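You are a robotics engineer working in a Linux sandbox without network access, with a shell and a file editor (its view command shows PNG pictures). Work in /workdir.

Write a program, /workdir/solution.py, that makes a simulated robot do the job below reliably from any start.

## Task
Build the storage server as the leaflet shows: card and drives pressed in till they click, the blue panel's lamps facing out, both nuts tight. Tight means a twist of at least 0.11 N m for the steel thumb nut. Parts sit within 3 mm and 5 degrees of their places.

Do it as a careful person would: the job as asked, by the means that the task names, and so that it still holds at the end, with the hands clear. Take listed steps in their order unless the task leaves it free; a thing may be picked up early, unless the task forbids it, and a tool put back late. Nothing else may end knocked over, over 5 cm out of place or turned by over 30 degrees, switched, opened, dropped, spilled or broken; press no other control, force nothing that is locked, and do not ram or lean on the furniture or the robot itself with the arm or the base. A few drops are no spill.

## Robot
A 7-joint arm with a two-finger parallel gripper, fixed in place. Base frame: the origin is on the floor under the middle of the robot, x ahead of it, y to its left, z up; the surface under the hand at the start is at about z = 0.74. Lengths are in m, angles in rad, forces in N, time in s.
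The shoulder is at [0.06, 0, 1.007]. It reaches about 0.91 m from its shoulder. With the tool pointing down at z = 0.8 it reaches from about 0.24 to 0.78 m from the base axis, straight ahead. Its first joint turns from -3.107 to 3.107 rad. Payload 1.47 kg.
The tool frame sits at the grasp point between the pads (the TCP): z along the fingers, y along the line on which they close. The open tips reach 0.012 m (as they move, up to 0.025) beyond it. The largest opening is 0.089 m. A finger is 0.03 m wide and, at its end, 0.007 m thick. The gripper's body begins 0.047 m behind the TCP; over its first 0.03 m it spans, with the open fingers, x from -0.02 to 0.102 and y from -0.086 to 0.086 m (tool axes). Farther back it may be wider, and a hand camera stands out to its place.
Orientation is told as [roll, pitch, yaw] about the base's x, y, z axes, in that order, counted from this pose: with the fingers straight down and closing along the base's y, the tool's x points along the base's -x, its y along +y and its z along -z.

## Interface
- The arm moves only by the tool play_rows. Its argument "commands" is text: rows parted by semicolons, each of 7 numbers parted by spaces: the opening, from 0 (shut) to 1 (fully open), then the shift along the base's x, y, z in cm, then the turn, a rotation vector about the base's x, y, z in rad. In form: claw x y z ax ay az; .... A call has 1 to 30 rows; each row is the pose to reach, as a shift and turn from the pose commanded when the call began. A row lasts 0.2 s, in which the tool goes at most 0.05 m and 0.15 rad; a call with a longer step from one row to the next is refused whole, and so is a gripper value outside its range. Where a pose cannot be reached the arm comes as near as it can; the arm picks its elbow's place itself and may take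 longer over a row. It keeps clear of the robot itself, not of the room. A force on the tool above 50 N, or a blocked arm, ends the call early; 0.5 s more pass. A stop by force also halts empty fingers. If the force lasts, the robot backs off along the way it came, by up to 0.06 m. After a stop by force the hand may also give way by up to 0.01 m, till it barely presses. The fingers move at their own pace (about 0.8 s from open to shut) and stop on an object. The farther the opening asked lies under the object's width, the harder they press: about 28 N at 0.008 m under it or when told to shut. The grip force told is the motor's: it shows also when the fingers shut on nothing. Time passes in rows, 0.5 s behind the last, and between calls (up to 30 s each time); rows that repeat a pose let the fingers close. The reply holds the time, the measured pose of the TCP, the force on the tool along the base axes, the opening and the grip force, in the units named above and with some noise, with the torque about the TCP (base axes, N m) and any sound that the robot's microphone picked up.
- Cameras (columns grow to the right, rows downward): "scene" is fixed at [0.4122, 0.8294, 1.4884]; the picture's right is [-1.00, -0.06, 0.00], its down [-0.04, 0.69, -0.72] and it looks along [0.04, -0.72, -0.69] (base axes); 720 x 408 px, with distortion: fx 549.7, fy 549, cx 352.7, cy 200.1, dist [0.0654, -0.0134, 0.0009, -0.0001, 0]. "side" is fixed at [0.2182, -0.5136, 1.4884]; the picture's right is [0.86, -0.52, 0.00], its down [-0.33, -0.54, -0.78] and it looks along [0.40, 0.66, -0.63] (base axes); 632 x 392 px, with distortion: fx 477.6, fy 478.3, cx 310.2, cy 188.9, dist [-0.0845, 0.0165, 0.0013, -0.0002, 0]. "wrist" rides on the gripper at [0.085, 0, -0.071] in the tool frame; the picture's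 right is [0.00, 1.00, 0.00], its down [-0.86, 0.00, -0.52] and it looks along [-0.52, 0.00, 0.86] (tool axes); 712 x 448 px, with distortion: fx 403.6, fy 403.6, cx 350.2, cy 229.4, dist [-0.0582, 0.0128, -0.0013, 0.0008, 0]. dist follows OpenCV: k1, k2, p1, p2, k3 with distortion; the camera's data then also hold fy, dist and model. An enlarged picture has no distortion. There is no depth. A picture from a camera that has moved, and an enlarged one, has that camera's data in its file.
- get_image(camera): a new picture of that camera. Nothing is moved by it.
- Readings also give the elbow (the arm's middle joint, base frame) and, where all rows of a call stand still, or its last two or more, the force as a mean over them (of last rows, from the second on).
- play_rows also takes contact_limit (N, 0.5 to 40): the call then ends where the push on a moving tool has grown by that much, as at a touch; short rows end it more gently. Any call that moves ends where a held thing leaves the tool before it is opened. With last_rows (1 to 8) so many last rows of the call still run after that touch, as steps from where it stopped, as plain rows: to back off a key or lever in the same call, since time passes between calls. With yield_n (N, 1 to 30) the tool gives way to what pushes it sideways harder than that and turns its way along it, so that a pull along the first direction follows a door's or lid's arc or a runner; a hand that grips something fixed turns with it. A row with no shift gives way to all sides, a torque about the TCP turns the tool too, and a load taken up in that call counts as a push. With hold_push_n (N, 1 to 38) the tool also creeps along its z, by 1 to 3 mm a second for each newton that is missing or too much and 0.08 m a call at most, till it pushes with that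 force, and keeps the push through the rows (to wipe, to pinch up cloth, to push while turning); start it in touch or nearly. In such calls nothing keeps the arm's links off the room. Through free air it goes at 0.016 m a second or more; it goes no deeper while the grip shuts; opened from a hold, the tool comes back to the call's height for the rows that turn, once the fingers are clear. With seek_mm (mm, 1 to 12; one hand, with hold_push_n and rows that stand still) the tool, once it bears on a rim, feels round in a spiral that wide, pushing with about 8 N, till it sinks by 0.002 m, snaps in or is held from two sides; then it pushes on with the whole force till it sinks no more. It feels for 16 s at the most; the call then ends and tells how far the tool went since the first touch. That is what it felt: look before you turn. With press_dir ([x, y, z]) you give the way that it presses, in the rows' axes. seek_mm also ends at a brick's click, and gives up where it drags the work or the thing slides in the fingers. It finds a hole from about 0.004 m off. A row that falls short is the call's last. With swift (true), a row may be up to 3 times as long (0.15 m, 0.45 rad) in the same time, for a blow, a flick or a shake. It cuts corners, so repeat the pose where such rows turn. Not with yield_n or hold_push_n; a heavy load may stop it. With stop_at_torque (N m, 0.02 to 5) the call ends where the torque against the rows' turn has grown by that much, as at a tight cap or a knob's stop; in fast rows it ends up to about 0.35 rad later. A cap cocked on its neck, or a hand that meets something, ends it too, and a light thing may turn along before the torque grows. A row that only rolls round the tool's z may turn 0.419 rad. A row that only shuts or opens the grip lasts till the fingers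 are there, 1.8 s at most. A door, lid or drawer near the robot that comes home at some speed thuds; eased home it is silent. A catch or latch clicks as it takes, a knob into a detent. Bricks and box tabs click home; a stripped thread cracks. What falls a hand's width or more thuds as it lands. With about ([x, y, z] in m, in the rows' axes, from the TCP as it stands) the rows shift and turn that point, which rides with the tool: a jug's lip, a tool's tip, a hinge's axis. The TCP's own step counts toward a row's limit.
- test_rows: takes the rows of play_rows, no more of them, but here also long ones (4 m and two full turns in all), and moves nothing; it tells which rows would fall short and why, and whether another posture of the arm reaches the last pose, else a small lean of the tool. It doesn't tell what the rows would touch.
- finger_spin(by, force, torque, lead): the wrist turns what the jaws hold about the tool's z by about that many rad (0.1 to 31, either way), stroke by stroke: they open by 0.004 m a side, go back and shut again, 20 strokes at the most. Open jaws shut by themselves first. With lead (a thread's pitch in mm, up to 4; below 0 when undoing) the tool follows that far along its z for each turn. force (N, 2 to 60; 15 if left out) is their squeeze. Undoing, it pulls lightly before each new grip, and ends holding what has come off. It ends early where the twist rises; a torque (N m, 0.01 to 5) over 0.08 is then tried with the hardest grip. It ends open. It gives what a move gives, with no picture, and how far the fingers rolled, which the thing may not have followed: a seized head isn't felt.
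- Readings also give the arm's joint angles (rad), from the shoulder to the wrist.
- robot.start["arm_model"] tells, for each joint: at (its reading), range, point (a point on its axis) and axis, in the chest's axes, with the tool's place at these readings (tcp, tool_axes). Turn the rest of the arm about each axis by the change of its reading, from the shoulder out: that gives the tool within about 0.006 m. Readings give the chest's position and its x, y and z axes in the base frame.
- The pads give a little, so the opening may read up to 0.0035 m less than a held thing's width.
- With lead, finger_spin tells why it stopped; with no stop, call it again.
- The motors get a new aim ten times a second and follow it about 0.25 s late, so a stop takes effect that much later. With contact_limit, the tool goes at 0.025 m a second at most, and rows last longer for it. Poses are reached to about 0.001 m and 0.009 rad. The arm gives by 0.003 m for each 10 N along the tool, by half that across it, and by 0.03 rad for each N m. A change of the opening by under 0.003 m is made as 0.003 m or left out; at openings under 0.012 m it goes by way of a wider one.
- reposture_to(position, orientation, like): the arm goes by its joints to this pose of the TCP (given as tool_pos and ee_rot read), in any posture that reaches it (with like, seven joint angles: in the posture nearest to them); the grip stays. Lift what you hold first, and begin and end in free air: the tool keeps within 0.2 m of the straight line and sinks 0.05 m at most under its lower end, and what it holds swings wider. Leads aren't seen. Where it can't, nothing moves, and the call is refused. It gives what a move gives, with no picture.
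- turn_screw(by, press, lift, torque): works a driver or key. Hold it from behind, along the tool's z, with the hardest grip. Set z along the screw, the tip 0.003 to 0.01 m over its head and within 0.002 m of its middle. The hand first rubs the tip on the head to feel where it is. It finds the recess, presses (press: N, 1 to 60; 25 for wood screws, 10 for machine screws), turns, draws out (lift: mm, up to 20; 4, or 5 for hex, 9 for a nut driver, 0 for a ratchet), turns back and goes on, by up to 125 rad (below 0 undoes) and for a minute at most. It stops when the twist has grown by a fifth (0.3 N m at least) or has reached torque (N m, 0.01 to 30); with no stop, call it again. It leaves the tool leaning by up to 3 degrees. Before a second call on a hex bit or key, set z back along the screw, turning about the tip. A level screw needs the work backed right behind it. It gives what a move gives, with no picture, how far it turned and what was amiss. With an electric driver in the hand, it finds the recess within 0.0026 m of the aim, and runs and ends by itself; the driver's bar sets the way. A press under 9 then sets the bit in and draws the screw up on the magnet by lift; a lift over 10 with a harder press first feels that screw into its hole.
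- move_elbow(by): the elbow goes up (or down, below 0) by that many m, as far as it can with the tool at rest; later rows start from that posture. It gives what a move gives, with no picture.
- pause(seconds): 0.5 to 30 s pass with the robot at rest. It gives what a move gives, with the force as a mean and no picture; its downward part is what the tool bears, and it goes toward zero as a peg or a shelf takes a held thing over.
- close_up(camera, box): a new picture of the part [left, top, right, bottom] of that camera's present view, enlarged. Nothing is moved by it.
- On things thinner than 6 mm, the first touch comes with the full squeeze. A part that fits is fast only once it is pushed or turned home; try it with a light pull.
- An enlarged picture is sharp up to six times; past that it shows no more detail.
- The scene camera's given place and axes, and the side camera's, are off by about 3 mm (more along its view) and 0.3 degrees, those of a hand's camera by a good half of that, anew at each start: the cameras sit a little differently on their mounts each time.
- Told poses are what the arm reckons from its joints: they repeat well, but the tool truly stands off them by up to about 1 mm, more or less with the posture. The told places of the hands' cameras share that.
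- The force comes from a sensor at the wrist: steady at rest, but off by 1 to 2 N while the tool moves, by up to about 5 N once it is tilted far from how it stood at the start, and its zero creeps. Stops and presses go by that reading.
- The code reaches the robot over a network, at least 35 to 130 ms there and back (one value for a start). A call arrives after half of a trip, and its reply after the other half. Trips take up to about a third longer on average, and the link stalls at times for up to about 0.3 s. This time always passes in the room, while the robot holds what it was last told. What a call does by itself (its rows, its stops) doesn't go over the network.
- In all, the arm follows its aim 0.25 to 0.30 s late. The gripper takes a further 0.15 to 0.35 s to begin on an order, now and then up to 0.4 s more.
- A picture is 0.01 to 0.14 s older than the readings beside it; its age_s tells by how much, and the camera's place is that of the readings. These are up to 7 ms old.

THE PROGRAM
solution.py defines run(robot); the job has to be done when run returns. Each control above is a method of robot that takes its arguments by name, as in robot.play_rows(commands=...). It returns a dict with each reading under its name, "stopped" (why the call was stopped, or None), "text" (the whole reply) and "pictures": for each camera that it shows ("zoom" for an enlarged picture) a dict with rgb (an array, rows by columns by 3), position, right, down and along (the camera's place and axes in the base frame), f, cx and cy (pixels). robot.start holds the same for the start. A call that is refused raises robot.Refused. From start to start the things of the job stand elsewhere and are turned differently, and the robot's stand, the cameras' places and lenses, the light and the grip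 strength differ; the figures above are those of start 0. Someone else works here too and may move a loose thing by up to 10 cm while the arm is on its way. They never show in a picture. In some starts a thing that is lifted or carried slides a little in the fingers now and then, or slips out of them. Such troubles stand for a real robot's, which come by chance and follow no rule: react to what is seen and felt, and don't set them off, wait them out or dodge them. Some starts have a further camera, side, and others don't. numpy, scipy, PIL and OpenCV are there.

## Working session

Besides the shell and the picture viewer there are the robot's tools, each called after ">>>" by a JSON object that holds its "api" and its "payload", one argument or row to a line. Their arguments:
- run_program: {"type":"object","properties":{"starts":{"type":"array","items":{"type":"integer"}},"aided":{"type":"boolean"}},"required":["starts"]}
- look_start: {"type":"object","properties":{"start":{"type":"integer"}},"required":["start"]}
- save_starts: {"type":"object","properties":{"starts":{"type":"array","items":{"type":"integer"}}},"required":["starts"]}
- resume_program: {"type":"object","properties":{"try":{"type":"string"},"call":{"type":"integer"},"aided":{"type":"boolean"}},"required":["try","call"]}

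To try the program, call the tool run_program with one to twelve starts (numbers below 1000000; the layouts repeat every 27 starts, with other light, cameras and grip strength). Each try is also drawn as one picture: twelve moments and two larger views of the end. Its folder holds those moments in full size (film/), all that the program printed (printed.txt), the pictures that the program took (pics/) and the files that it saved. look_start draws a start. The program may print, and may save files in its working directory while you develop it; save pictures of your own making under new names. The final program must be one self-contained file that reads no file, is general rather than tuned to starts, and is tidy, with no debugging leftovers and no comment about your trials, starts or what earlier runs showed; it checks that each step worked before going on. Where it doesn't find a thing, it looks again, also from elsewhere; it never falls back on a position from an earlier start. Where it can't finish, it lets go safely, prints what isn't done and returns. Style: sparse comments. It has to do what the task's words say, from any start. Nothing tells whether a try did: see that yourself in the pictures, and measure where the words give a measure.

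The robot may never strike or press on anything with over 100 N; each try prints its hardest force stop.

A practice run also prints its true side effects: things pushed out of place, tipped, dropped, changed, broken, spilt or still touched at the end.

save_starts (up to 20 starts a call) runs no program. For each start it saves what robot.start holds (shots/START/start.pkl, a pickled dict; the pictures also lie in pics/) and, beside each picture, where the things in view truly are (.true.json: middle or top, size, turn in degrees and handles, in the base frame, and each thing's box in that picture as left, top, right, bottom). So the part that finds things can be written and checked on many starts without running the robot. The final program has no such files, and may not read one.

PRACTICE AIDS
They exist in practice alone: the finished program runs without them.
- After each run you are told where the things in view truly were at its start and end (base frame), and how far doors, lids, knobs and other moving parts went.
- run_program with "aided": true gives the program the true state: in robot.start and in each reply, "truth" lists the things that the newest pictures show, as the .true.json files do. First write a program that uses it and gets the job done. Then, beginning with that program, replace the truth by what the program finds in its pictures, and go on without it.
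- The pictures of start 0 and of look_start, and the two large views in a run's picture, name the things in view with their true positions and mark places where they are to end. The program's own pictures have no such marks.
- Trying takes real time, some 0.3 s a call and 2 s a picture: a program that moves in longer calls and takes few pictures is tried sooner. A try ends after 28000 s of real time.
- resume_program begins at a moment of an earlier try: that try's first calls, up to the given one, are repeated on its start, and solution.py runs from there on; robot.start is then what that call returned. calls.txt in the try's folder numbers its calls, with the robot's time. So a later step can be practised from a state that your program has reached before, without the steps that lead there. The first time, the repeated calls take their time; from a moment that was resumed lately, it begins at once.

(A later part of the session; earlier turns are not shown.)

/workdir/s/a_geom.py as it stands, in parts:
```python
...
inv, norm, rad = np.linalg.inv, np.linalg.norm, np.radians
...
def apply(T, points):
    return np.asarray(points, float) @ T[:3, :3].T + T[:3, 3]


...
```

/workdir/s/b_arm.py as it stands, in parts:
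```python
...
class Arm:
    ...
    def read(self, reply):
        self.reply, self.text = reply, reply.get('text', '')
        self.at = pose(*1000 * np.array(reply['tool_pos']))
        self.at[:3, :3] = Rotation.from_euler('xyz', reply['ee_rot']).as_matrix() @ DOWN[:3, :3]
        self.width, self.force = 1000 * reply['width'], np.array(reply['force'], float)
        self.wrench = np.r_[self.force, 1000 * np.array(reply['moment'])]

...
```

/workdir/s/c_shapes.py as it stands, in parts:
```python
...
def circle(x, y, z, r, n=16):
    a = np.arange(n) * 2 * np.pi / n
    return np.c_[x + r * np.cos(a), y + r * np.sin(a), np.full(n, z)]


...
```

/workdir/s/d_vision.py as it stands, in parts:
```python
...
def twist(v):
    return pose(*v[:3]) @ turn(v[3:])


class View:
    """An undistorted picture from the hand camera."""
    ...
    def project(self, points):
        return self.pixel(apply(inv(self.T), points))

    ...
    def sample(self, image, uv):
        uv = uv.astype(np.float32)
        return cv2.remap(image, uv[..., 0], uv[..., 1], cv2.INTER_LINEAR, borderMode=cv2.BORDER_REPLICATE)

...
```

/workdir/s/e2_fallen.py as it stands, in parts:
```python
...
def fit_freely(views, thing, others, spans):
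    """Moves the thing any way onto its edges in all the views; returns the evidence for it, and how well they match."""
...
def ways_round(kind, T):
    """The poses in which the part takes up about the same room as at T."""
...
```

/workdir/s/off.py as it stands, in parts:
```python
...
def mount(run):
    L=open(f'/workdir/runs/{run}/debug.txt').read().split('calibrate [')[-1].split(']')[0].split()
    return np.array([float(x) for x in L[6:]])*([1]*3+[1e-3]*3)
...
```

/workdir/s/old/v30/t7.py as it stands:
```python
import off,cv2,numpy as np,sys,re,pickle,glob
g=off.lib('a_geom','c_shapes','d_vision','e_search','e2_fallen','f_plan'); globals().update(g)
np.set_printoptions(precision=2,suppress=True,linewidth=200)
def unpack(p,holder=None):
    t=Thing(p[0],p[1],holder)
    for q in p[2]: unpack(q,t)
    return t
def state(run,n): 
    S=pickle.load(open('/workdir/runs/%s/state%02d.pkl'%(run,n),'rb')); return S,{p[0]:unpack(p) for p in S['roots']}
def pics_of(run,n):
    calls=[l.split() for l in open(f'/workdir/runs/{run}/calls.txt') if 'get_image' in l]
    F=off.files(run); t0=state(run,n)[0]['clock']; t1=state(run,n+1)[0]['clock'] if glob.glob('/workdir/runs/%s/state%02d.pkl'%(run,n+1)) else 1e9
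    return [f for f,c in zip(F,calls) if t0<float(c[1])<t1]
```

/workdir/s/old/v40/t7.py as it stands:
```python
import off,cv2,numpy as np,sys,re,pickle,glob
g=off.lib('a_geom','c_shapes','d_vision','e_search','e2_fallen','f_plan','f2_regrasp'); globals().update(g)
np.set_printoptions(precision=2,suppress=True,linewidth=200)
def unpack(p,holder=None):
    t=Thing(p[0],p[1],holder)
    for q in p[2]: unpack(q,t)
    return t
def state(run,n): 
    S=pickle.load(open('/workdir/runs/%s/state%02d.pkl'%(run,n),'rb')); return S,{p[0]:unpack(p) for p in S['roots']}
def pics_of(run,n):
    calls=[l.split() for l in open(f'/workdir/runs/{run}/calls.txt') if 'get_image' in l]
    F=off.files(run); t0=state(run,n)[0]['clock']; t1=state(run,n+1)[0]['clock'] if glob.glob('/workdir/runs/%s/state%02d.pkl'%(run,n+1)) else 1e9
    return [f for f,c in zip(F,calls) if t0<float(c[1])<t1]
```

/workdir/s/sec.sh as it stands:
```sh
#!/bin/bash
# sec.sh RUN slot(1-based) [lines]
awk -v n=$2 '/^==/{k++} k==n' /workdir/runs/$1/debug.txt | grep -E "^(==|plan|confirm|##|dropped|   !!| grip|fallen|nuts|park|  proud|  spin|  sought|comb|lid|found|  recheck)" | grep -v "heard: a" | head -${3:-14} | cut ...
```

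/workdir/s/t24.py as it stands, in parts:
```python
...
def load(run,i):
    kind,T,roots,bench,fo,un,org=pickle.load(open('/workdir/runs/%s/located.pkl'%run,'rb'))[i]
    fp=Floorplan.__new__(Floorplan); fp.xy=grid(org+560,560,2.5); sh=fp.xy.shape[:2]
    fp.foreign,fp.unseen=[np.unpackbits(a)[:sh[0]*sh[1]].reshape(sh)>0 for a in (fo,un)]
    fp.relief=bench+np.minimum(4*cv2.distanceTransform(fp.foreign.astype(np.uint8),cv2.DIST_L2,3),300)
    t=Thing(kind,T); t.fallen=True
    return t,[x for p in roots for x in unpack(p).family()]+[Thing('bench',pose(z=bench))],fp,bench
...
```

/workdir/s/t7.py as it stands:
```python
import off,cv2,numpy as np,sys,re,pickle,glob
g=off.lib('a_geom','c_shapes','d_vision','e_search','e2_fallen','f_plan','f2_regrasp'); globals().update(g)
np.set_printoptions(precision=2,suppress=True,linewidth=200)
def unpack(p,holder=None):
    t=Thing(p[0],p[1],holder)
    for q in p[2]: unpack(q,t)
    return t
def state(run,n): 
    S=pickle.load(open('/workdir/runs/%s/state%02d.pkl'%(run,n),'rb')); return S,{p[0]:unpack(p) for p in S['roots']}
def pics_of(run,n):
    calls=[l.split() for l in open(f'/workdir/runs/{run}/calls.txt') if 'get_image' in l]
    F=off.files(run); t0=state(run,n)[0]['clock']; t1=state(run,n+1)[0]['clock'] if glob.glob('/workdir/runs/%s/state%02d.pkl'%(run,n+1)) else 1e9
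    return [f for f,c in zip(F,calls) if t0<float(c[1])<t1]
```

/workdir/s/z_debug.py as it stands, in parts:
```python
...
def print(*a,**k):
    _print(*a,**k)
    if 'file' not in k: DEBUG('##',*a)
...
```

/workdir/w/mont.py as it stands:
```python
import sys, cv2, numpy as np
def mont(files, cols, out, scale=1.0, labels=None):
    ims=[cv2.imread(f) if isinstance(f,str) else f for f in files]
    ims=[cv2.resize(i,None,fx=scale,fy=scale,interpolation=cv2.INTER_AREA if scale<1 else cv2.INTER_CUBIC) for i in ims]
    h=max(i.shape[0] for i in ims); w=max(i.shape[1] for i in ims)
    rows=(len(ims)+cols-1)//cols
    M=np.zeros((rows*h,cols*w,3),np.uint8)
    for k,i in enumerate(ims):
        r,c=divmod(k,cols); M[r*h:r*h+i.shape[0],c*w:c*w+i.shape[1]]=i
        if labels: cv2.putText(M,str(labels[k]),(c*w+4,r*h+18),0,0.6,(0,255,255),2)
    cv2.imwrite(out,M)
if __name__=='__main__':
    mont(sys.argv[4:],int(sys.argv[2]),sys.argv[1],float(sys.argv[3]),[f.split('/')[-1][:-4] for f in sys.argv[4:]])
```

```bash
cd /workdir; for k in 2 3 4; do s/sec.sh 042_start23 $k 50 210; done
```

```text
== screen 506.9
## swing [ 578.  148. 1029.] [660. 171. 871.]
 grip screen 2.7 25.3 [ 0.6 -0.2  0.3] [0. 0. 0.] [ 0.9  0.5 -0.4] slack 57 [-0.15  1.97]
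dropped screen row 7 of 26
## the screen slipped out of the fingers
fallen screen [649. 281. 739.] [(0.71, ([695., 260., 761.])), (0.71, ([695., 260., 761.])), (0.71, ([695., 260., 761.]))]
confirm 0.73 [ 0.3   0.96 -0.  ] [652.9 283.1 760.5]
  recheck drive rack [0. 0.]
  recheck frame [0. 0.]
  recheck comb [0. 0.]
plan 105 80.0 tool [ 0.16 -0.41 -0.9 ] (([  0. ,   1. ,   0. , 848.5]), [[0.34, 0.01, -0.94], [558.03, 303.41, 864.39]])
 grip screen 80.0 25.8 [-0.2  0.3 -0.3] [ 1.  4. -1.] [0.5 0.8 0.6] slack 29 [-0.16  1.16]
fallen screen [526. 303. 739.] [(0.73, ([573., 303., 849.])), (0.73, ([573., 303., 849.])), (0.73, ([573., 303., 849.]))]
confirm 0.7 [ 0.  1. -0.] [524.6 302.4 848.7]
  recheck drive rack [0. 0.]
  recheck frame [0. 0.]
  recheck comb [0. 0.]
plan 12 3 tool [1. 0. 0.] None
   !! 679.4 ['the wrist leant on something, up to 19 N', 'stops so far: 1', 'stopped in row 3: the arm was blocked (hand on something outside); the commanded pose is now the measured one'] [422. 302. 848.] w 12
## missed the screen
   !! 680.6 ['the wrist leant on something, up to 6 N', 'stops so far: 1'] [377. 301. 848.] w 12.5
   !! 681.9 ['stops so far: 1'] [377. 302. 939.] w 12.5
   !! 683.5 ['stops so far: 1'] [ 399.  391. 1029.] w 12.5
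## swing [ 399.  391. 1029.] [377. 301. 848.]
   !! 692.6 ['stops so far: 1'] [ 485.  277. 1039.] w 88.9
   !! 694.6 ['stops so far: 1'] [ 469.  384. 1049.] w 88.9
   !! 697.3 ['stops so far: 1'] [ 577.  219. 1048.] w 88.9
   !! 699.5 ['stops so far: 1'] [ 456.  156. 1030.] w 88.9
   !! 702.0 ['stops so far: 1'] [ 363.  300. 1030.] w 88.9
fallen screen [525. 302. 739.] [(0.73, ([573., 303., 849.])), (0.73, ([573., 303., 849.])), (0.73, ([573., 303., 849.]))]
   !! 714.1 ['stops so far: 1'] [ 533.  308. 1064.] w 88.9
   !! 716.3 ['stops so far: 1'] [ 392.  340. 1042.] w 88.9
   !! 719.2 ['stops so far: 1'] [ 505.  167. 1042.] w 88.9
confirm 0.76 [ 0.  1. -0.] [524.7 302.4 848.7]
  recheck drive rack [0. 0.]
  recheck frame [0. 0.]
  recheck comb [0. 0.]
plan 14 3 tool [1. 0. 0.] None
   !! 752.8 ['stops so far: 1'] [419. 302. 974.] w 12.9
   !! 758.8 ['stops so far: 1'] [420. 302. 848.] w 12.9
   !! 761.7 ['stops so far: 1'] [470. 302. 848.] w 12.9
   !! 762.8 ['stops so far: 1'] [471. 302. 848.] w 12.9
   !! 764.7 ['stops so far: 1'] [471. 302. 849.] w 2.7
 grip screen 2.7 24.9 [-0.4  0.5 -0.3] [-5.  2.  2.] [-0.1  1.4  3.5] slack 333 [2.12 1.61]
   !! 767.0 ['stops so far: 1'] [471. 302. 888.] w 2.7
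   !! 773.1 ['stops so far: 1'] [ 662.  190. 1027.] w 2.7
   !! 775.4 ['stops so far: 1'] [661. 191. 996.] w 2.7
   !! 777.7 ['stops so far: 1'] [662. 190. 996.] w 2.7
   !! 782.0 ['stops so far: 1'] [662. 190. 913.] w 2.7
   !! 784.2 ['stops so far: 1'] [662. 190. 913.] w 2.7
== card 801.9
   !! 803.0 ['stops so far: 1'] [662. 190. 939.] w 0.0
   !! 804.6 ['stops so far: 1'] [ 575.  163. 1029.] w 0.0
## swing [ 575.  163. 1029.] [662. 190. 887.]
   !! 812.6 ['stops so far: 1'] [546. 282. 939.] w 22.599999999999998
   !! 815.2 ['stops so far: 1'] [546. 281. 902.] w 22.599999999999998
   !! 817.0 ['stops so far: 1'] [546. 281. 875.] w 22.599999999999998
   !! 818.9 ['stops so far: 1'] [546. 281. 846.] w 22.599999999999998
   !! 820.0 ['stops so far: 1'] [546. 281. 844.] w 22.599999999999998
   !! 821.9 ['stops so far: 1'] [546. 282. 844.] w 9.4
 grip drive 9.4 27.7 [-0.2  0.   0.1] [-2. -2. -2.] [ 0.2  1.  -0.3] slack 152 [0.02 0.52]
   !! 823.6 ['stops so far: 1'] [561. 284. 845.] w 9.700000000000001
   !! 824.6 ['stops so far: 1'] [561. 284. 845.] w 9.700000000000001
   !! 825.7 ['stops so far: 1'] [561. 284. 845.] w 9.700000000000001
   !! 827.4 ['stops so far: 1'] [561. 284. 845.] w 21.5
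   !! 828.7 ['stops so far: 1'] [561. 284. 877.] w 21.5
   !! 833.9 ['stops so far: 1'] [470. 348. 939.] w 15.6
   !! 838.1 ['stops so far: 1'] [470. 348. 860.] w 15.6
   !! 839.9 ['stops so far: 1'] [469. 346. 833.] w 15.6
   !! 841.3 ['stops so far: 1'] [469. 346. 817.] w 15.6
   !! 842.4 ['stops so far: 1'] [468. 345. 815.] w 15.6
   !! 844.3 ['stops so far: 1'] [468. 346. 815.] w 1.6
 grip card 1.6 23.5 [ 0.4  0.2 -0.1] [-2. -1.  1.] [-0.1  0.8  0.2] slack 182 [-0.08  2.21]
   !! 845.5 ['stops so far: 1'] [468. 346. 837.] w 1.6
   !! 849.5 ['stops so far: 1'] [498. 301. 982.] w 14.0
   !! 851.2 ['stops so far: 1'] [498. 301. 982.] w 0.0
dropped card row 7 of 29
## the card slipped out of the fingers
   !! 855.9 ['stops so far: 1'] [ 459.  275. 1039.] w 88.9
   !! 857.9 ['stops so far: 1'] [ 439.  381. 1049.] w 88.9
   !! 860.5 ['stops so far: 1'] [ 551.  220. 1048.] w 88.9
   !! 862.8 ['stops so far: 1'] [ 433.  154. 1030.] w 88.9
   !! 865.2 ['stops so far: 1'] [ 336.  294. 1030.] w 88.9
fallen card [497. 302. 739.] [(0.59, ([458., 335., 761.])), (0.58, ([458., 335., 761.])), (0.58, ([458., 335., 761.]))]
   !! 875.3 ['stops so far: 1'] [438. 337. 965.] w 88.9
   !! 877.5 ['stops so far: 1'] [295. 346. 944.] w 88.9
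   !! 880.4 ['stops so far: 1'] [430. 194. 944.] w 88.9
confirm 0.55 [ 0.01  0.94 -0.35] [431.8 331.3 750.5]
  recheck drive rack [0. 0.]
  recheck comb [0. 0.]
plan 81 84.0 tool [ 0.35  0.03 -0.94] (([  0. ,   1. ,   0. , 847.8]), [[0.0, 0.0, -1.0], [533.72, 397.04, 856.36]])
   !! 912.2 ['stops so far: 1'] [410. 330. 937.] w 88.9
   !! 918.5 ['stops so far: 1'] [410. 329. 807.] w 88.9
   !! 921.3 ['stops so far: 1'] [427. 331. 760.] w 88.9
   !! 922.4 ['stops so far: 1'] [428. 331. 758.] w 88.9
   !! 924.1 ['stops so far: 1'] [428. 331. 759.] w 83.9
 grip card 83.9 24.9 [-0.1 -0.5 -0.9] [ 2. -0. -2.] [-1.4  1.3  3. ] slack 288 [0.19 1.52]
   !! 926.4 ['stops so far: 1'] [428. 331. 798.] w 83.9
   !! 929.9 ['stops so far: 1'] [534. 398. 983.] w 83.9
   !! 935.0 ['stops so far: 1'] [534. 397. 882.] w 83.9
== drive 1119.2
   !! 1125.9 ['stops so far: 1'] [578. 242. 939.] w 22.599999999999998
   !! 1128.0 ['stops so far: 1'] [561. 283. 939.] w 22.599999999999998
   !! 1130.5 ['stops so far: 1'] [561. 283. 903.] w 22.599999999999998
   !! 1131.8 ['stops so far: 1'] [561. 283. 876.] w 22.599999999999998
   !! 1133.8 ['stops so far: 1'] [560. 282. 843.] w 22.599999999999998
   !! 1134.9 ['stops so far: 1'] [560. 283. 840.] w 22.599999999999998
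   !! 1136.5 ['stops so far: 1'] [560. 283. 840.] w 9.4
 grip drive 9.4 27.7 [ 0.4  0.1 -0. ] [ 2. -0. -3.] [-0.6  0.9  0.2] slack 140 [-0.13  0.44]
   !! 1137.8 ['stops so far: 1'] [561. 283. 863.] w 9.4
   !! 1141.8 ['stops so far: 1'] [ 568.  264. 1007.] w 21.5
   !! 1143.6 ['stops so far: 1'] [ 568.  264. 1008.] w 0.0
dropped drive row 6 of 27
## the drive slipped out of the fingers
   !! 1145.7 ['stops so far: 1'] [ 526.  242. 1039.] w 88.9
   !! 1147.7 ['stops so far: 1'] [ 520.  351. 1048.] w 88.9
   !! 1150.3 ['stops so far: 1'] [ 612.  175. 1048.] w 88.9
   !! 1152.6 ['stops so far: 1'] [ 486.  125. 1029.] w 88.9
   !! 1155.0 ['stops so far: 1'] [ 407.  277. 1030.] w 88.9
fallen drive [567. 264. 739.] [(0.57, ([560., 283., 754.])), (0.57, ([560., 283., 754.])), (0.54, ([575., 284., 853.]))]
   !! 1167.1 ['stops so far: 1'] [ 576.  287. 1018.] w 88.9
   !! 1169.4 ['stops so far: 1'] [439. 329. 997.] w 88.9
   !! 1172.2 ['stops so far: 1'] [539. 149. 997.] w 88.9
confirm 0.48 [-0.16 -0.    0.99] [567.7 282.6 805. ]
  recheck drive rack [0. 0.]
  recheck frame [0. 0.]
  recheck comb [0. 0.]
plan 0 9.5 tool [-0.16 -0.01 -0.99] None
   !! 1183.1 ['stops so far: 1'] [584. 284. 938.] w 17.2
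   !! 1185.8 ['stops so far: 1'] [583. 283. 899.] w 17.2
   !! 1188.4 ['stops so far: 1'] [576. 283. 850.] w 17.2
   !! 1189.5 ['stops so far: 1'] [575. 283. 848.] w 17.2
   !! 1191.3 ['stops so far: 1'] [575. 283. 848.] w 9.700000000000001
 grip drive 9.7 28.7 [ 0.2 -0.2  0.3] [ 2.  2. -3.] [-0.3  2.1 -0.3] slack 89 [-0.17  0.36]
   !! 1194.2 ['stops so far: 1'] [575. 282. 888.] w 9.700000000000001
   !! 1195.0 ['stops so far: 1'] [575. 283. 888.] w 9.700000000000001
   !! 1201.3 ['stops so far: 1'] [ 621.  121. 1017.] w 9.700000000000001
   !! 1203.2 ['stops so far: 1'] [ 621.  122. 1002.] w 9.700000000000001
## move stopped [ 621.  122. 1002.] [621. 120. 987.]
   !! 1204.0 ['stops so far: 1'] [ 621.  120. 1007.] w 9.700000000000001
   !! 1205.7 ['stops so far: 1'] [ 621.  121. 1006.] w 9.700000000000001
   !! 1206.9 ['stops so far: 1'] [ 621.  121. 1006.] w 9.4
   !! 1208.0 ['stops so far: 1'] [ 621.  120. 1012.] w 9.4
   !! 1210.4 ['stops so far: 1'] [ 621.  120. 1011.] w 9.4
   !! 1217.1 ['stops so far: 1'] [621. 120. 981.] w 9.4
   !! 1223.8 ['stops so far: 1'] [622. 120. 951.] w 9.4
   !! 1230.5 ['stops so far: 1'] [622. 121. 922.] w 9.4
   !! 1237.1 ['stops so far: 1'] [622. 120. 892.] w 9.4
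   !! 1240.0 ['stops so far: 1'] [622. 120. 881.] w 9.4
   !! 1243.6 ['stops so far: 1'] [622. 120. 850.] w 9.4
```

View /workdir/runs/042_start23/film.png

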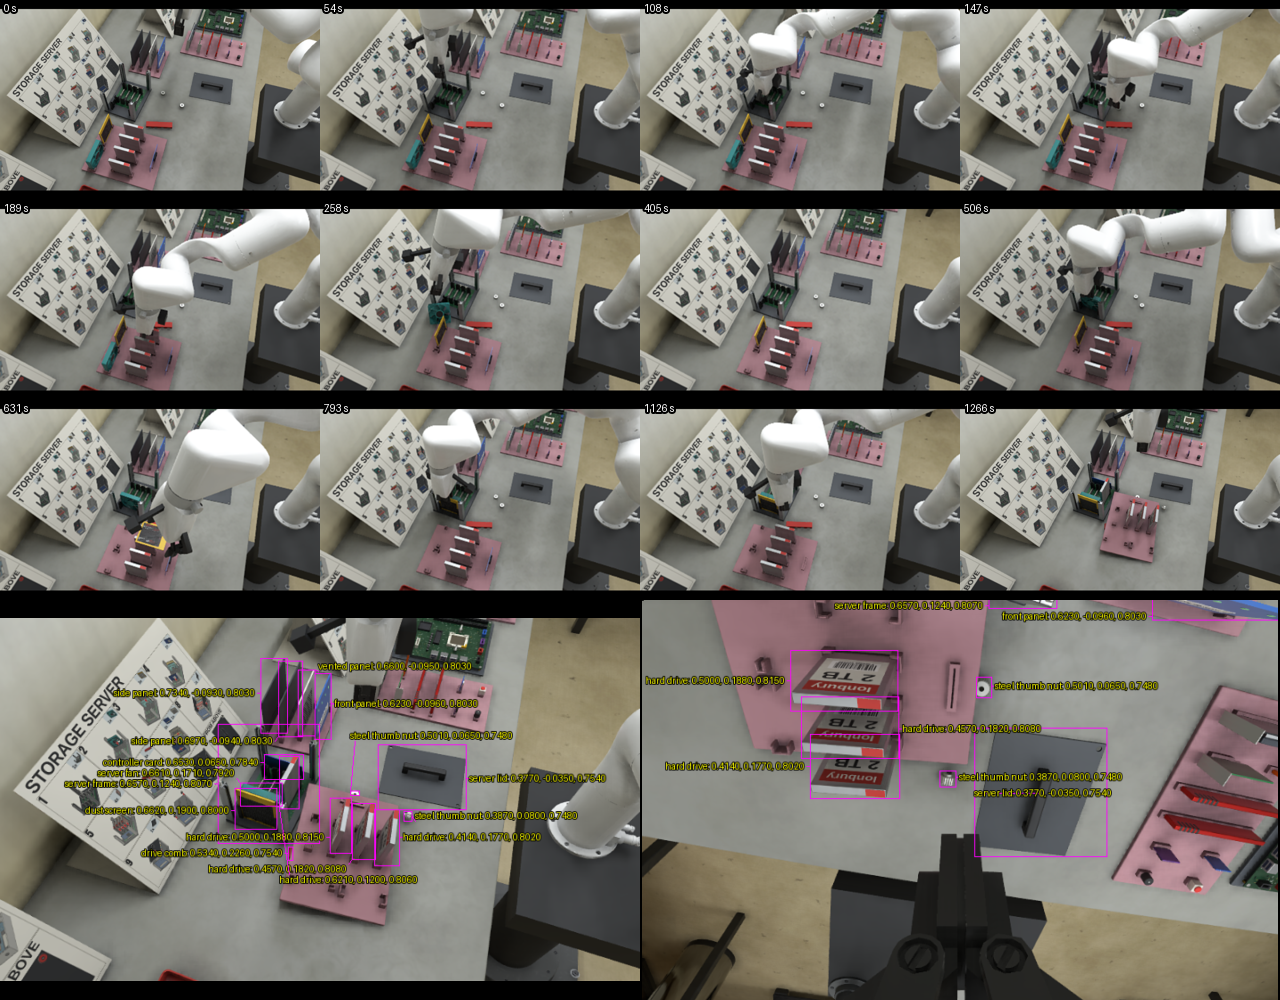

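```bash
cd /workdir; grep -n "" runs/042_start23/calls.txt | sed -n 445,470p | cut -c1-260; ls runs/042_start23/pics | tail -12; s/sec.sh 042_start23 4 80 200 | tail -30
```

```text
445:445 1191.3 s play_rows
446:446 1194.2 s play_rows
447:447 1195.0 s play_rows
448:448 1201.3 s play_rows
449:449 1203.2 s play_rows
450:450 1204.0 s play_rows
451:451 1204.2 s get_image
452:452 1205.7 s play_rows
453:453 1206.9 s play_rows
454:454 1208.0 s play_rows
455:455 1208.1 s get_image
456:456 1210.4 s play_rows
457:457 1217.1 s play_rows
458:458 1223.8 s play_rows
459:459 1230.5 s play_rows
460:460 1237.1 s play_rows
461:461 1240.0 s play_rows
462:462 1243.6 s play_rows
463:463 1245.0 s play_rows
464:464 1246.5 s play_rows
465:465 1247.7 s play_rows
466:466 1248.6 s play_rows
467:467 1250.3 s play_rows
468:468 1251.8 s play_rows
469:469 1253.1 s play_rows
470:470 1254.4 s play_rows
481_wrist.json
481_wrist.png
483_zoom.json
483_zoom.png
485_zoom.json
485_zoom.png
487_zoom.json
487_zoom.png
499_wrist.json
499_wrist.png
503_wrist.json
503_wrist.png
   !! 1204.0 ['stops so far: 1'] [ 621.  120. 1007.] w 9.700000000000001
   !! 1205.7 ['stops so far: 1'] [ 621.  121. 1006.] w 9.700000000000001
   !! 1206.9 ['stops so far: 1'] [ 621.  121. 1006.] w 9.4
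   !! 1208.0 ['stops so far: 1'] [ 621.  120. 1012.] w 9.4
   !! 1210.4 ['stops so far: 1'] [ 621.  120. 1011.] w 9.4
   !! 1217.1 ['stops so far: 1'] [621. 120. 981.] w 9.4
   !! 1223.8 ['stops so far: 1'] [622. 120. 951.] w 9.4
   !! 1230.5 ['stops so far: 1'] [622. 121. 922.] w 9.4
   !! 1237.1 ['stops so far: 1'] [622. 120. 892.] w 9.4
   !! 1240.0 ['stops so far: 1'] [622. 120. 881.] w 9.4
   !! 1243.6 ['stops so far: 1'] [622. 120. 850.] w 9.4
   !! 1245.0 ['stops so far: 1'] [622. 120. 850.] w 9.4
   !! 1246.5 ['stops so far: 1'] [622. 120. 850.] w 13.700000000000001
   !! 1247.7 ['stops so far: 1'] [621. 120. 886.] w 13.700000000000001
   !! 1248.6 ['stops so far: 1'] [622. 120. 888.] w 13.700000000000001
   !! 1250.3 ['stops so far: 1'] [622. 120. 888.] w 0.0
   !! 1251.8 ['stops so far: 1'] [621. 120. 882.] w 0.0
  proud 1.8
   !! 1253.1 ['stops so far: 1'] [622. 120. 881.] w 0.0
   !! 1254.4 ['stops so far: 1'] [623. 120. 881.] w 0.0
   !! 1255.6 ['stops so far: 1'] [623. 120. 881.] w 0.0
   !! 1256.9 ['stops so far: 1'] [623. 120. 881.] w 0.0
   !! 1258.2 ['stops so far: 1'] [623. 120. 881.] w 0.0
   !! 1259.5 ['heard: snap', 'stops so far: 1'] [622. 120. 880.] w 0.0
   !! 1261.1 ['stops so far: 1'] [621. 120. 880.] w 0.0
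  proud 0.2 True
   !! 1262.1 ['stops so far: 1'] [621. 120. 894.] w 0.0
## the server is built
   !! 1266.3 ['stops so far: 1'] [ 500.   94. 1069.] w 0.0
## END 4 1266.3
```

```bash
cd /workdir; python3 w/mont.py w/m.png 3 0.7 runs/042_start23/pics/483_zoom.png runs/042_start23/pics/485_zoom.png runs/042_start23/pics/487_zoom.png runs/042_start23/pics/499_wrist.png runs/042_start23/pics/503_wrist.png; cat s/at.py s/x_resume.py
```

```text
import sys,pickle
run,n=sys.argv[1],int(sys.argv[2]); open('/workdir/s/resume.txt','w').write(run)
c=pickle.load(open('/workdir/runs/%s/state%02d.pkl'%(run,n),'rb'))['clock']
print(run,'call',min((abs(float(l.split()[1])-c),int(l.split()[0])) for l in open('/workdir/runs/%s/calls.txt'%run) if l[0].isdigit()))


def restore(b):
    import pickle,glob
    run=open('/workdir/s/resume.txt').read().strip()
    S=min((pickle.load(open(f,'rb')) for f in glob.glob('/workdir/runs/%s/state*.pkl'%run)),key=lambda s:abs(s['clock']-b.arm.reply['clock']))
    def unpack(p,holder=None):
        t=Thing(p[0],p[1],holder)
        for q in p[2]: unpack(q,t)
        if p[3] is not None: b.origins[t]=p[3]
        return t
    b.roots=[unpack(p) for p in S['roots']]; b.frame=next(t for t in b.roots if t.kind=='frame')
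    b.bench,b.mount,b.heading,b.arm.aim,b.arm.opening=(S[k] for k in ('bench','mount','heading','aim','opening'))
    b.floorplan=Floorplan.__new__(Floorplan)
    for k,v in S['plan'].items(): setattr(b.floorplan,k,grid(v+560,560,2.5) if k=='xy' else v if k=='relief' else np.unpackbits(v[0])[:np.prod(v[1])].reshape(v[1])>0)
    print('resumed',S['clock'],b.arm.reply['clock'])
def build(b):
    restore(b); b.fit_all()
Builder.build=build
_init=Builder.__init__
def init(b,robot):
    robot.start.setdefault('pictures',{}).setdefault('scene',dict(position=[.4,.8,1.5],along=[0,-.7,-.7])); robot.start['pictures'].setdefault('wrist',robot.get_image(camera='wrist')['pictures']['wrist']); _init(b,robot)
Builder.__init__=init
```

View /workdir/w/m.png

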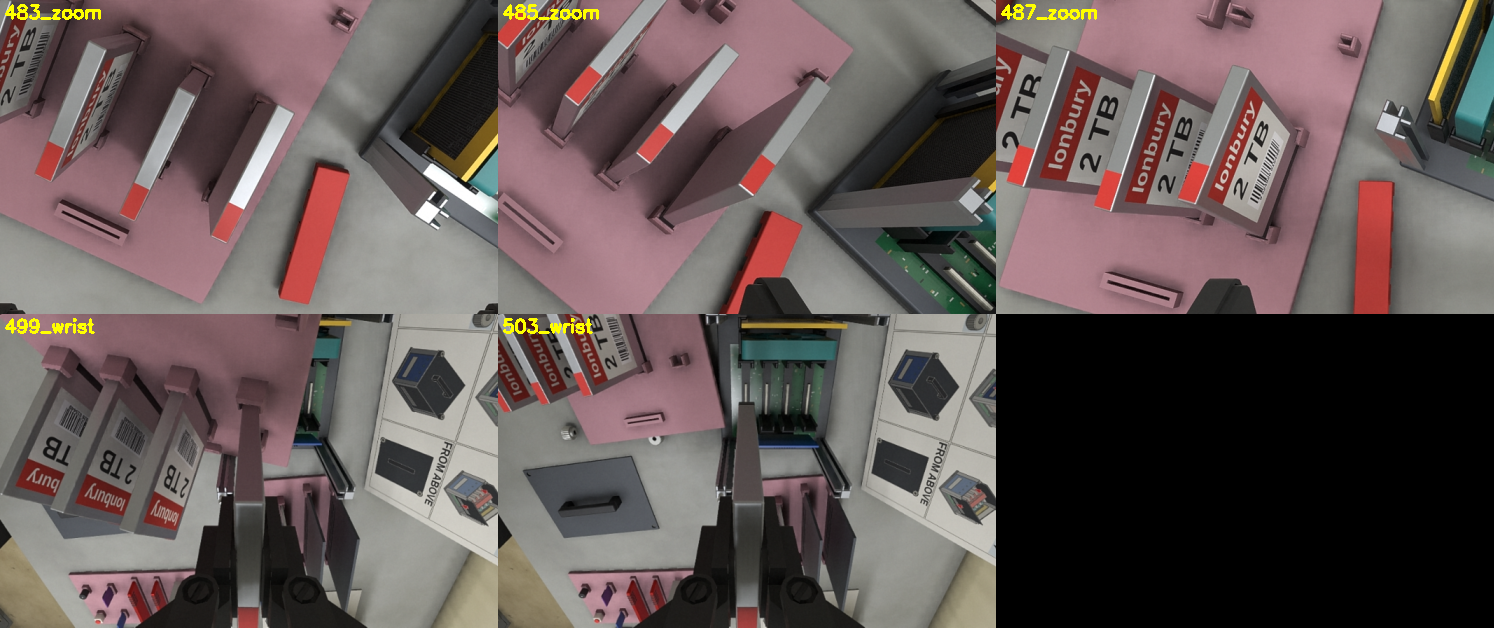

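```bash
cd /workdir; cat > solution.py <<'EOF'
import numpy as np
def run(robot):
    def go(c,**k):
        r=robot.play_rows(commands=c,**k); print(c[:30],r['tool_pos'],r['force'],r['moment'],r['width'],r['stopped']); return r
    print(robot.start['force'],robot.start['moment'])
    go(';'.join('0 0 0 %.1f 0 0 0'%(k/2) for k in list(range(1,9))+[8,8]),contact_limit=10)
    robot.get_image(camera='side') if 'side' in robot.start.get('pictures',{}) else 0
    go(';'.join('0 0 0 %.1f 0 0 0'%(-k/2) for k in list(range(1,9))+[8,8]))
    go(';'.join('0 0 0 0 0 %.3f 0'%(-0.02*k) for k in list(range(1,9))+[8,8]),about=[-0.012,0,-0.08])
    go(';'.join('0 0 0 %.1f 0 0 0'%(k/2) for k in list(range(1,9))+[8,8]),contact_limit=10)
    robot.get_image(camera='scene')
EOF
```

```text
(no output)
```

>>> {"api": "resume_program", "payload": {
  "try": "042_start23",
  "call": 445
}}

```text
start 23: the program ran to its end; ended at 1201 s after 5 calls; force stops 0; side effects: server drive3 is still touched; server insides does not stay where it was left; picture: runs/043_start23/film.png
truly, at the start (base frame, m): server frame middle [0.688, 0.137, 0.807], turned -3.0 degrees; server fan middle [0.696, 0.406, 0.788], turned -88.0 degrees; dust screen middle [0.699, 0.312, 0.796], turned -88.0 degrees; drive comb middle [0.533, 0.21, 0.748], turned 16.0 degrees; front panel middle [0.623, -0.096, 0.803], turned -89.0 degrees; vented panel middle [0.66, -0.095, 0.803], turned -89.0 degrees; side panel middle [0.697, -0.094, 0.803], turned -89.0 degrees; side panel middle [0.734, -0.093, 0.803], turned -89.0 degrees; server lid middle [0.377, -0.035, 0.754], turned -86.0 degrees; hard drive middle [0.595, 0.421, 0.798], turned -88.0 degrees; hard drive middle [0.596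, 0.377, 0.798], turned -88.0 degrees; hard drive middle [0.598, 0.333, 0.798], turned -88.0 degrees; hard drive middle [0.6, 0.289, 0.798], turned -88.0 degrees; controller card middle [0.504, 0.352, 0.777], turned -88.0 degrees; steel thumb nut middle [0.473, 0.098, 0.747], turned 31.0 degrees; steel thumb nut middle [0.564, 0.063, 0.747], turned 106.0 degrees
truly, at the end (base frame, m): server frame middle [0.657, 0.124, 0.807], turned -4.0 degrees; server fan middle [0.661, 0.171, 0.792], turned 139.0 degrees; dust screen middle [0.662, 0.19, 0.8], turned -4.0 degrees; drive comb middle [0.533, 0.21, 0.748], turned 16.0 degrees; front panel middle [0.623, -0.096, 0.803], turned -89.0 degrees; vented panel middle [0.66, -0.095, 0.803], turned -89.0 degrees; side panel middle [0.697, -0.094, 0.803], turned -89.0 degrees; side panel middle [0.734, -0.093, 0.803], turned -89.0 degrees; server lid middle [0.377, -0.035, 0.754], turned -86.0 degrees; hard drive middle [0.555, 0.415, 0.82], turned -89.0 degrees; hard drive middle [0.556, 0.372, 0.824], turned -89.0 degrees; hard drive middle [0.557, 0.328, 0.829], turned -89.0 degrees; hard drive middle [0.554, 0.281, 0.837], turned -89.0 degrees; controller card middle [0.653, 0.061, 0.784], turned -4.0 degrees; steel thumb nut middle [0.473, 0.098, 0.747], turned 31.0 degrees; steel thumb nut middle [0.508, 0.064, 0.747], turned 67.0 degrees
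[0.3, 0.8, -0.3] [0.0, 0.1, 0.0]
0 0 0 0.5 0 0 0;0 0 0 1.0 0 0  [0.5755, 0.2836, 0.8876] [-0.1, 0.7, -1.4] [-0.11, 0.01, 0.02] 0.0094 None
0 0 0 -0.5 0 0 0;0 0 0 -1.0 0  [0.5756, 0.2836, 0.8477] [0.4, 1.6, -0.9] [0.08, 0.06, 0.02] 0.0094 None
0 0 0 0 0 -0.020 0;0 0 0 0 0 - [0.5649, 0.2828, 0.8511] [1.9, 0.6, 2.9] [0.03, 0.2, -0.03] 0.0094 None
0 0 0 0.5 0 0 0;0 0 0 1.0 0 0  [0.5629, 0.283, 0.8877] [-0.5, 0.2, -9.5] [-0.65, -0.04, -0.01] 0.0101 None
```

```bash
cd /workdir; ls runs/042_start23/pics | grep zoom.png | head -12 | tr '\n' ' '; F=$(ls runs/042_start23/pics/*zoom.png | head -9); python3 w/mont.py w/m.png 3 0.7 $F; ls s/t2*.py; cat s/t22.py s/t23.py | head -60
```

```text
118_zoom.png 120_zoom.png 122_zoom.png 149_zoom.png 151_zoom.png 153_zoom.png 182_zoom.png 184_zoom.png 186_zoom.png 239_zoom.png 242_zoom.png 244_zoom.png s/t2.py
s/t20.py
s/t21.py
s/t22.py
s/t23.py
s/t24.py
s/t25.py
s/t26.py
exec(open('t7.py').read())
def vw(run,n):
    v=View(off.raw('/workdir/runs/%s/pics/%03d_zoom.png'%(run,n)),89); v.T=v.told@twist(off.mount(run)); return v
run='040_start12'; views=[vw(run,n) for n in (385,387,389)]
S,R=state(run,7); things=[t for r in R.values() for t in r.family() if t.kind!='comb']
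t=Thing('comb',pose()); t.fallen=True
z=unit(np.array([0.12,0.97,0.21])); G=[]
for yaw in rad([-66,114]):
  for roll in rad([70,80,90,100,110,-70,-80,-90,-100,-110]):
    for p in (-.12,.12): G.append(pose(642,-55.4,754.9,yaw)@turn([0,p,0])@turn([roll,0,0])@pose(z=-7.5))
f=ranked(views,t,things,G,(8,5,3,2)); print([round(m,2) for m,_ in f[:5]]); t.T=f[0][1]
pickle.dump(t.T,open('combT.pkl','wb'))
ims=[]
for v in views:
    c=v.project(t.middle).astype(int); a=off.overlay(g,v,[t],things,scale=3); b=cv2.resize((255*(v.rgb[:,:,::-1]/255.)**.7).astype(np.uint8),None,fx=3,fy=3,interpolation=cv2.INTER_CUBIC)
    P,n=edge_points(v,[t],things); a=b.copy()
    for u,w in (v.project(P)+.5)*3-.5: cv2.circle(a,(int(u),int(w)),2,(0,255,0),-1)
    sl=(slice(max(0,3*c[1]-300),3*c[1]+300),slice(max(0,3*c[0]-390),3*c[0]+390)); ims.append(np.vstack([cv2.resize(b[sl],(620,477)),cv2.resize(a[sl],(620,477))]))
cv2.imwrite('m1.png',np.hstack(ims))
exec(open('t22.py').read().split("z=unit")[0])
def comb(L=50,gap=5.3,sp=9.3,h=4,w=2,wy=2,W=11,H=15):
    ends=[-L]+[x+s*gap for x in BAYS for s in (-1,1)]+[L]; teeth=list(zip(ends[::2],ends[1::2]))
    blocks=[slab(2*L,2*W,H,sp)]+[(a,b,-W,W,h,sp) for a,b in teeth]+[(a+w,b-w,wy-W,W-wy,0,h) for a,b in teeth]
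    pr=np.array([p for a,b in teeth for p in ((a,W,sp),(a,W,h),(a+w,W-wy,0),(b-w,W-wy,0),(b,W,h),(b,W,sp))]); pr[[0,-1],2]=H
    faces=[pr,pr*(1,-1,1)]
    return Shape(blocks,faces+list(np.stack(faces,1)),step=2.5,edged=False)
P=dict(L=50,gap=5.3,sp=9.3,h=4,w=2,wy=2,W=11,H=15); MARKED['comb']=comb(**P)
T0=pickle.load(open('combT.pkl','rb')); G=[T0@pose(0,y,z)@turn([a,0,0]) for y in (-3,0,3) for z in (-5,-2,0) for a in (-.3,-.15,0,.15,.3)]
f=ranked(views,t,things,G,(8,5,3,2)); print([round(m,2) for m,_ in f[:5]]); t.T=f[0][1]
def score(P):
    MARKED['comb']=comb(**P); T=t.T; m=fit_freely(views,t,things,(3,2,2))[1]; Q=t.T; t.T=T; return m,Q
best=score(P)[0]
for step in (.6,.3,.3,.15):
    for k in P:
        if k=='W': continue
        for d in (step,-step):
            Q={**P,k:P[k]+d}; m,T=score(Q)
            if m>best: best,P,t.T=m,Q,T
print(best,{k:round(v,2) for k,v in P.items()}); MARKED['comb']=comb(**P)
exec('ims=[]'+open('t22.py').read().split('ims=[]')[1].replace('np.vstack([cv2.resize(b[sl],(620,477)),cv2.resize(a[sl],(620,477))])','cv2.resize(a[sl],(500,385))'))
```

View /workdir/w/m.png

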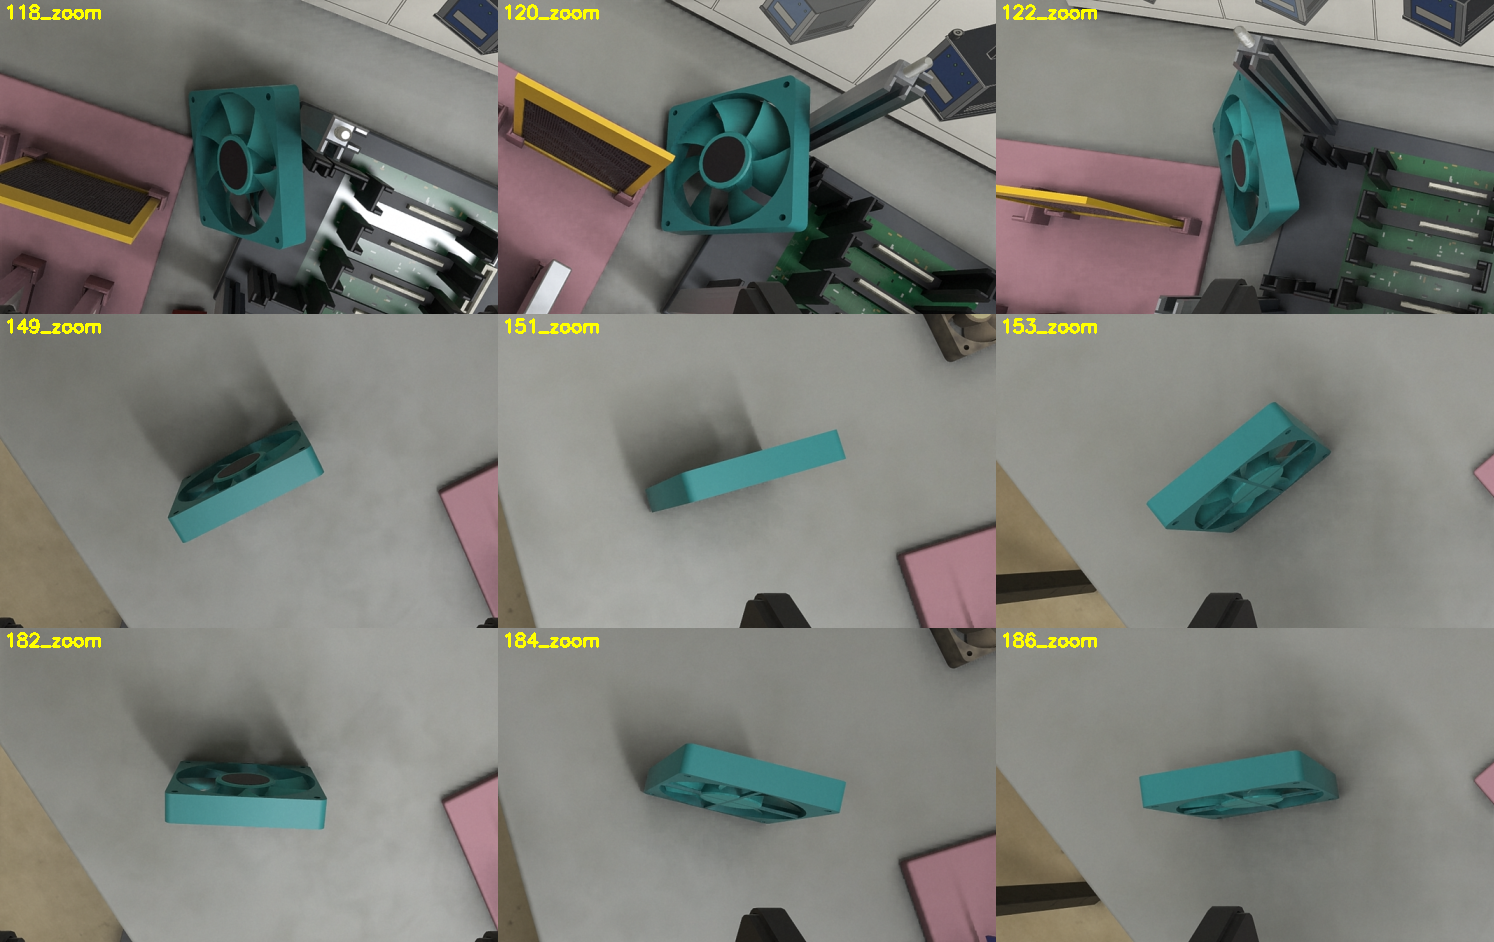

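```bash
cd /workdir/s; cat > t27.py <<'EOF'
import sys; sys.argv=sys.argv[:1]
exec(open('t24.py').read())
def vw(run,n):
    v=View(off.raw('/workdir/runs/%s/pics/%03d_zoom.png'%(run,n)),89); v.T=v.told@twist(off.mount(run)); return v
for run in ('042_start23','042_start17','042_start21','042_start26','042_start3','042_start10'):
    Z=sorted(int(f.split('/')[-1].split('_')[0]) for f in glob.glob('/workdir/runs/%s/pics/*_zoom.png'%run))
    L=pickle.load(open('/workdir/runs/%s/located.pkl'%run,'rb'))
    for i,l in enumerate(L):
        if l[0]!='fan': break
        t,things,fp,bench=load(run,i); views=[vw(run,n) for n in Z[3*i:3*i+3]]; T0=t.T; out=[]
        for Q in ways_round('fan',T0):
            t.T=Q; e,m=fit_freely(views,t,things[:-1],(4,3,2,2)); R=inv(T0)@Q
            out.append((R[1,1]<0,round(np.degrees(np.arctan2(R[0,2],R[2,2])))%360,round(e)))
        print(run,i,T0[2,:3].round(2),[o[2] for o in sorted(out)])
EOF
python3 t27.py
```

```text
042_start23 0 [0.   0.57 0.82] [157, 157, 157, 157, 127, 140, 159, 143]
042_start23 1 [1. 0. 0.] [196, 189, 192, 189, 188, 179, 182, 183]
042_start23 2 [-0.  0.  1.] [209, 197, 202, 197, 196, 203, 186, 194]
042_start17 0 [ 0.01 -0.96  0.27] [259, 159, 152, 149, 180, 180, 179, 180]
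042_start17 1 [ 0. -1. -0.] [240, 157, 156, 152, 178, 177, 178, 177]
042_start17 2 [-0.  0. -1.] [158, 137, 151, 143, 139, 145, 146, 144]
042_start17 3 [-1.  0. -0.] [199, 195, 198, 198, 156, 160, 160, 154]
042_start17 4 [ 0. -0.  1.] [144, 137, 135, 139, 146, 134, 150, 138]
042_start21 0 [ 0.98 -0.01 -0.18] [257, 256, 255, 257, 194, 192, 190, 184]
042_start21 1 [0. 0. 1.] [162, 165, 157, 159, 167, 171, 175, 170]
042_start26 0 [-0.02  0.99  0.15] [180, 180, 180, 180, 117, 121, 124, 132]
042_start26 1 [ 0.    1.   -0.01] [191, 191, 191, 191, 123, 131, 131, 130]
042_start26 2 [-0.    1.   -0.01] [203, 203, 203, 203, 136, 139, 141, 147]
042_start26 3 [ 0. -0.  1.] [183, 183, 181, 189, 189, 188, 190, 188]
042_start3 0 [-0.01 -0.99 -0.11] [284, 217, 210, 211, 218, 218, 218, 218]
042_start3 1 [-0.   -1.   -0.01] [271, 204, 192, 188, 205, 204, 204, 205]
042_start3 2 [-0. -1.  0.] [263, 193, 190, 185, 199, 199, 199, 200]
042_start3 3 [-0.    0.01  1.  ] [210, 206, 203, 204, 244, 245, 243, 244]
042_start10 0 [ 0.23 -0.7   0.68] [184, 159, 153, 155, 172, 171, 171, 171]
042_start10 1 [0. 0. 1.] [195, 193, 191, 198, 190, 191, 191, 188]
```

```bash
cd /workdir/s; cat > t28.py <<'EOF'
import sys; sys.argv=sys.argv[:1]
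exec(open('t24.py').read())
def vw(run,n):
    v=View(off.raw('/workdir/runs/%s/pics/%03d_zoom.png'%(run,n)),89); v.T=v.told@twist(off.mount(run)); return v
def case(run,i):
    Z=sorted(int(f.split('/')[-1].split('_')[0]) for f in glob.glob('/workdir/runs/%s/pics/*_zoom.png'%run))
    t,things,fp,bench=load(run,i); return t,things[:-1],[vw(run,n) for n in Z[3*i:3*i+3]]
def rect(v,T,y,s=5.5):
    a=np.arange(-44,44,1/s); X,Z=np.meshgrid(a,-a); P=np.dstack([X,0*X+y,Z+40])
    im=v.sample(v.rgb,v.project(apply(T,P))); im=(255*(im[:,:,::-1]/255.)**.7).astype(np.uint8).copy()
    for r in (16,25,38): cv2.circle(im,(int(44*s),int(44*s)),int(r*s),(0,255,255),1)
    return im
if __name__=='__main__':
  rows=[]
  for run,i,y in (('042_start3',1,-7.5),('042_start26',1,7.5)):
    t,things,views=case(run,i); rows.append(np.hstack([rect(v,t.T,y) for v in views]))
  cv2.imwrite('m1.png',np.vstack(rows))
EOF
python3 t28.py
```

```text
(no output)
```

View /workdir/s/m1.png

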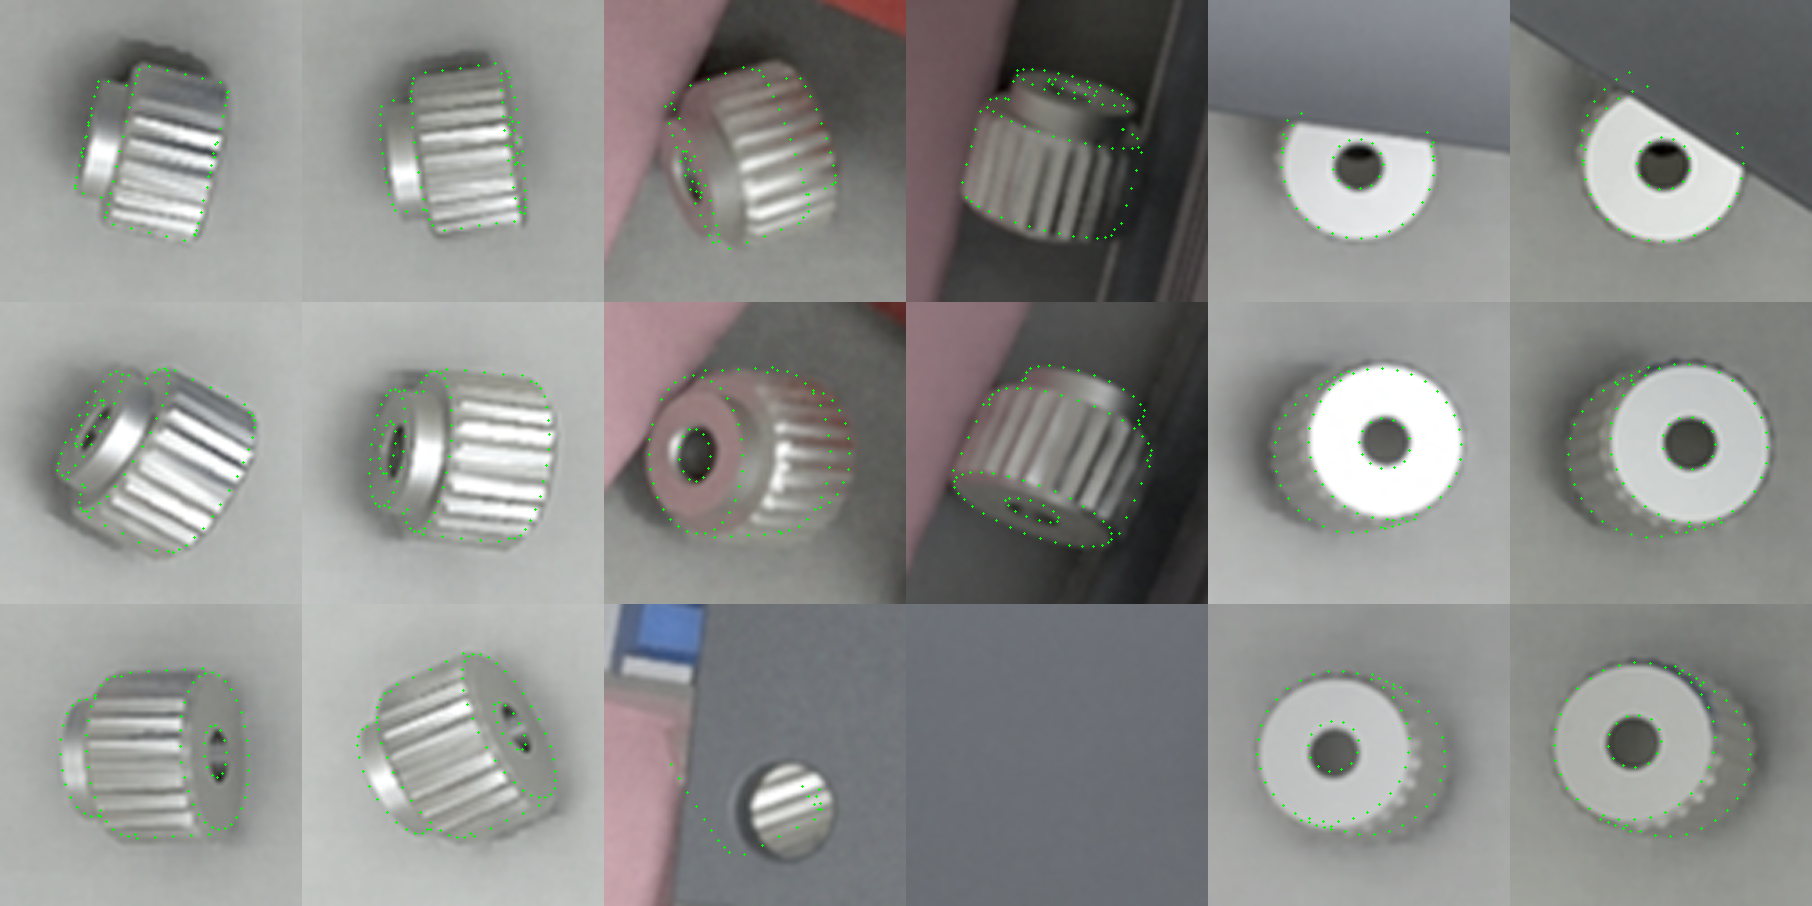

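```bash
cd /workdir/s; sed -i "s/^if __name__=='__main__':/if 1:/" t28.py; python3 t28.py
```

```text
(no output)
```

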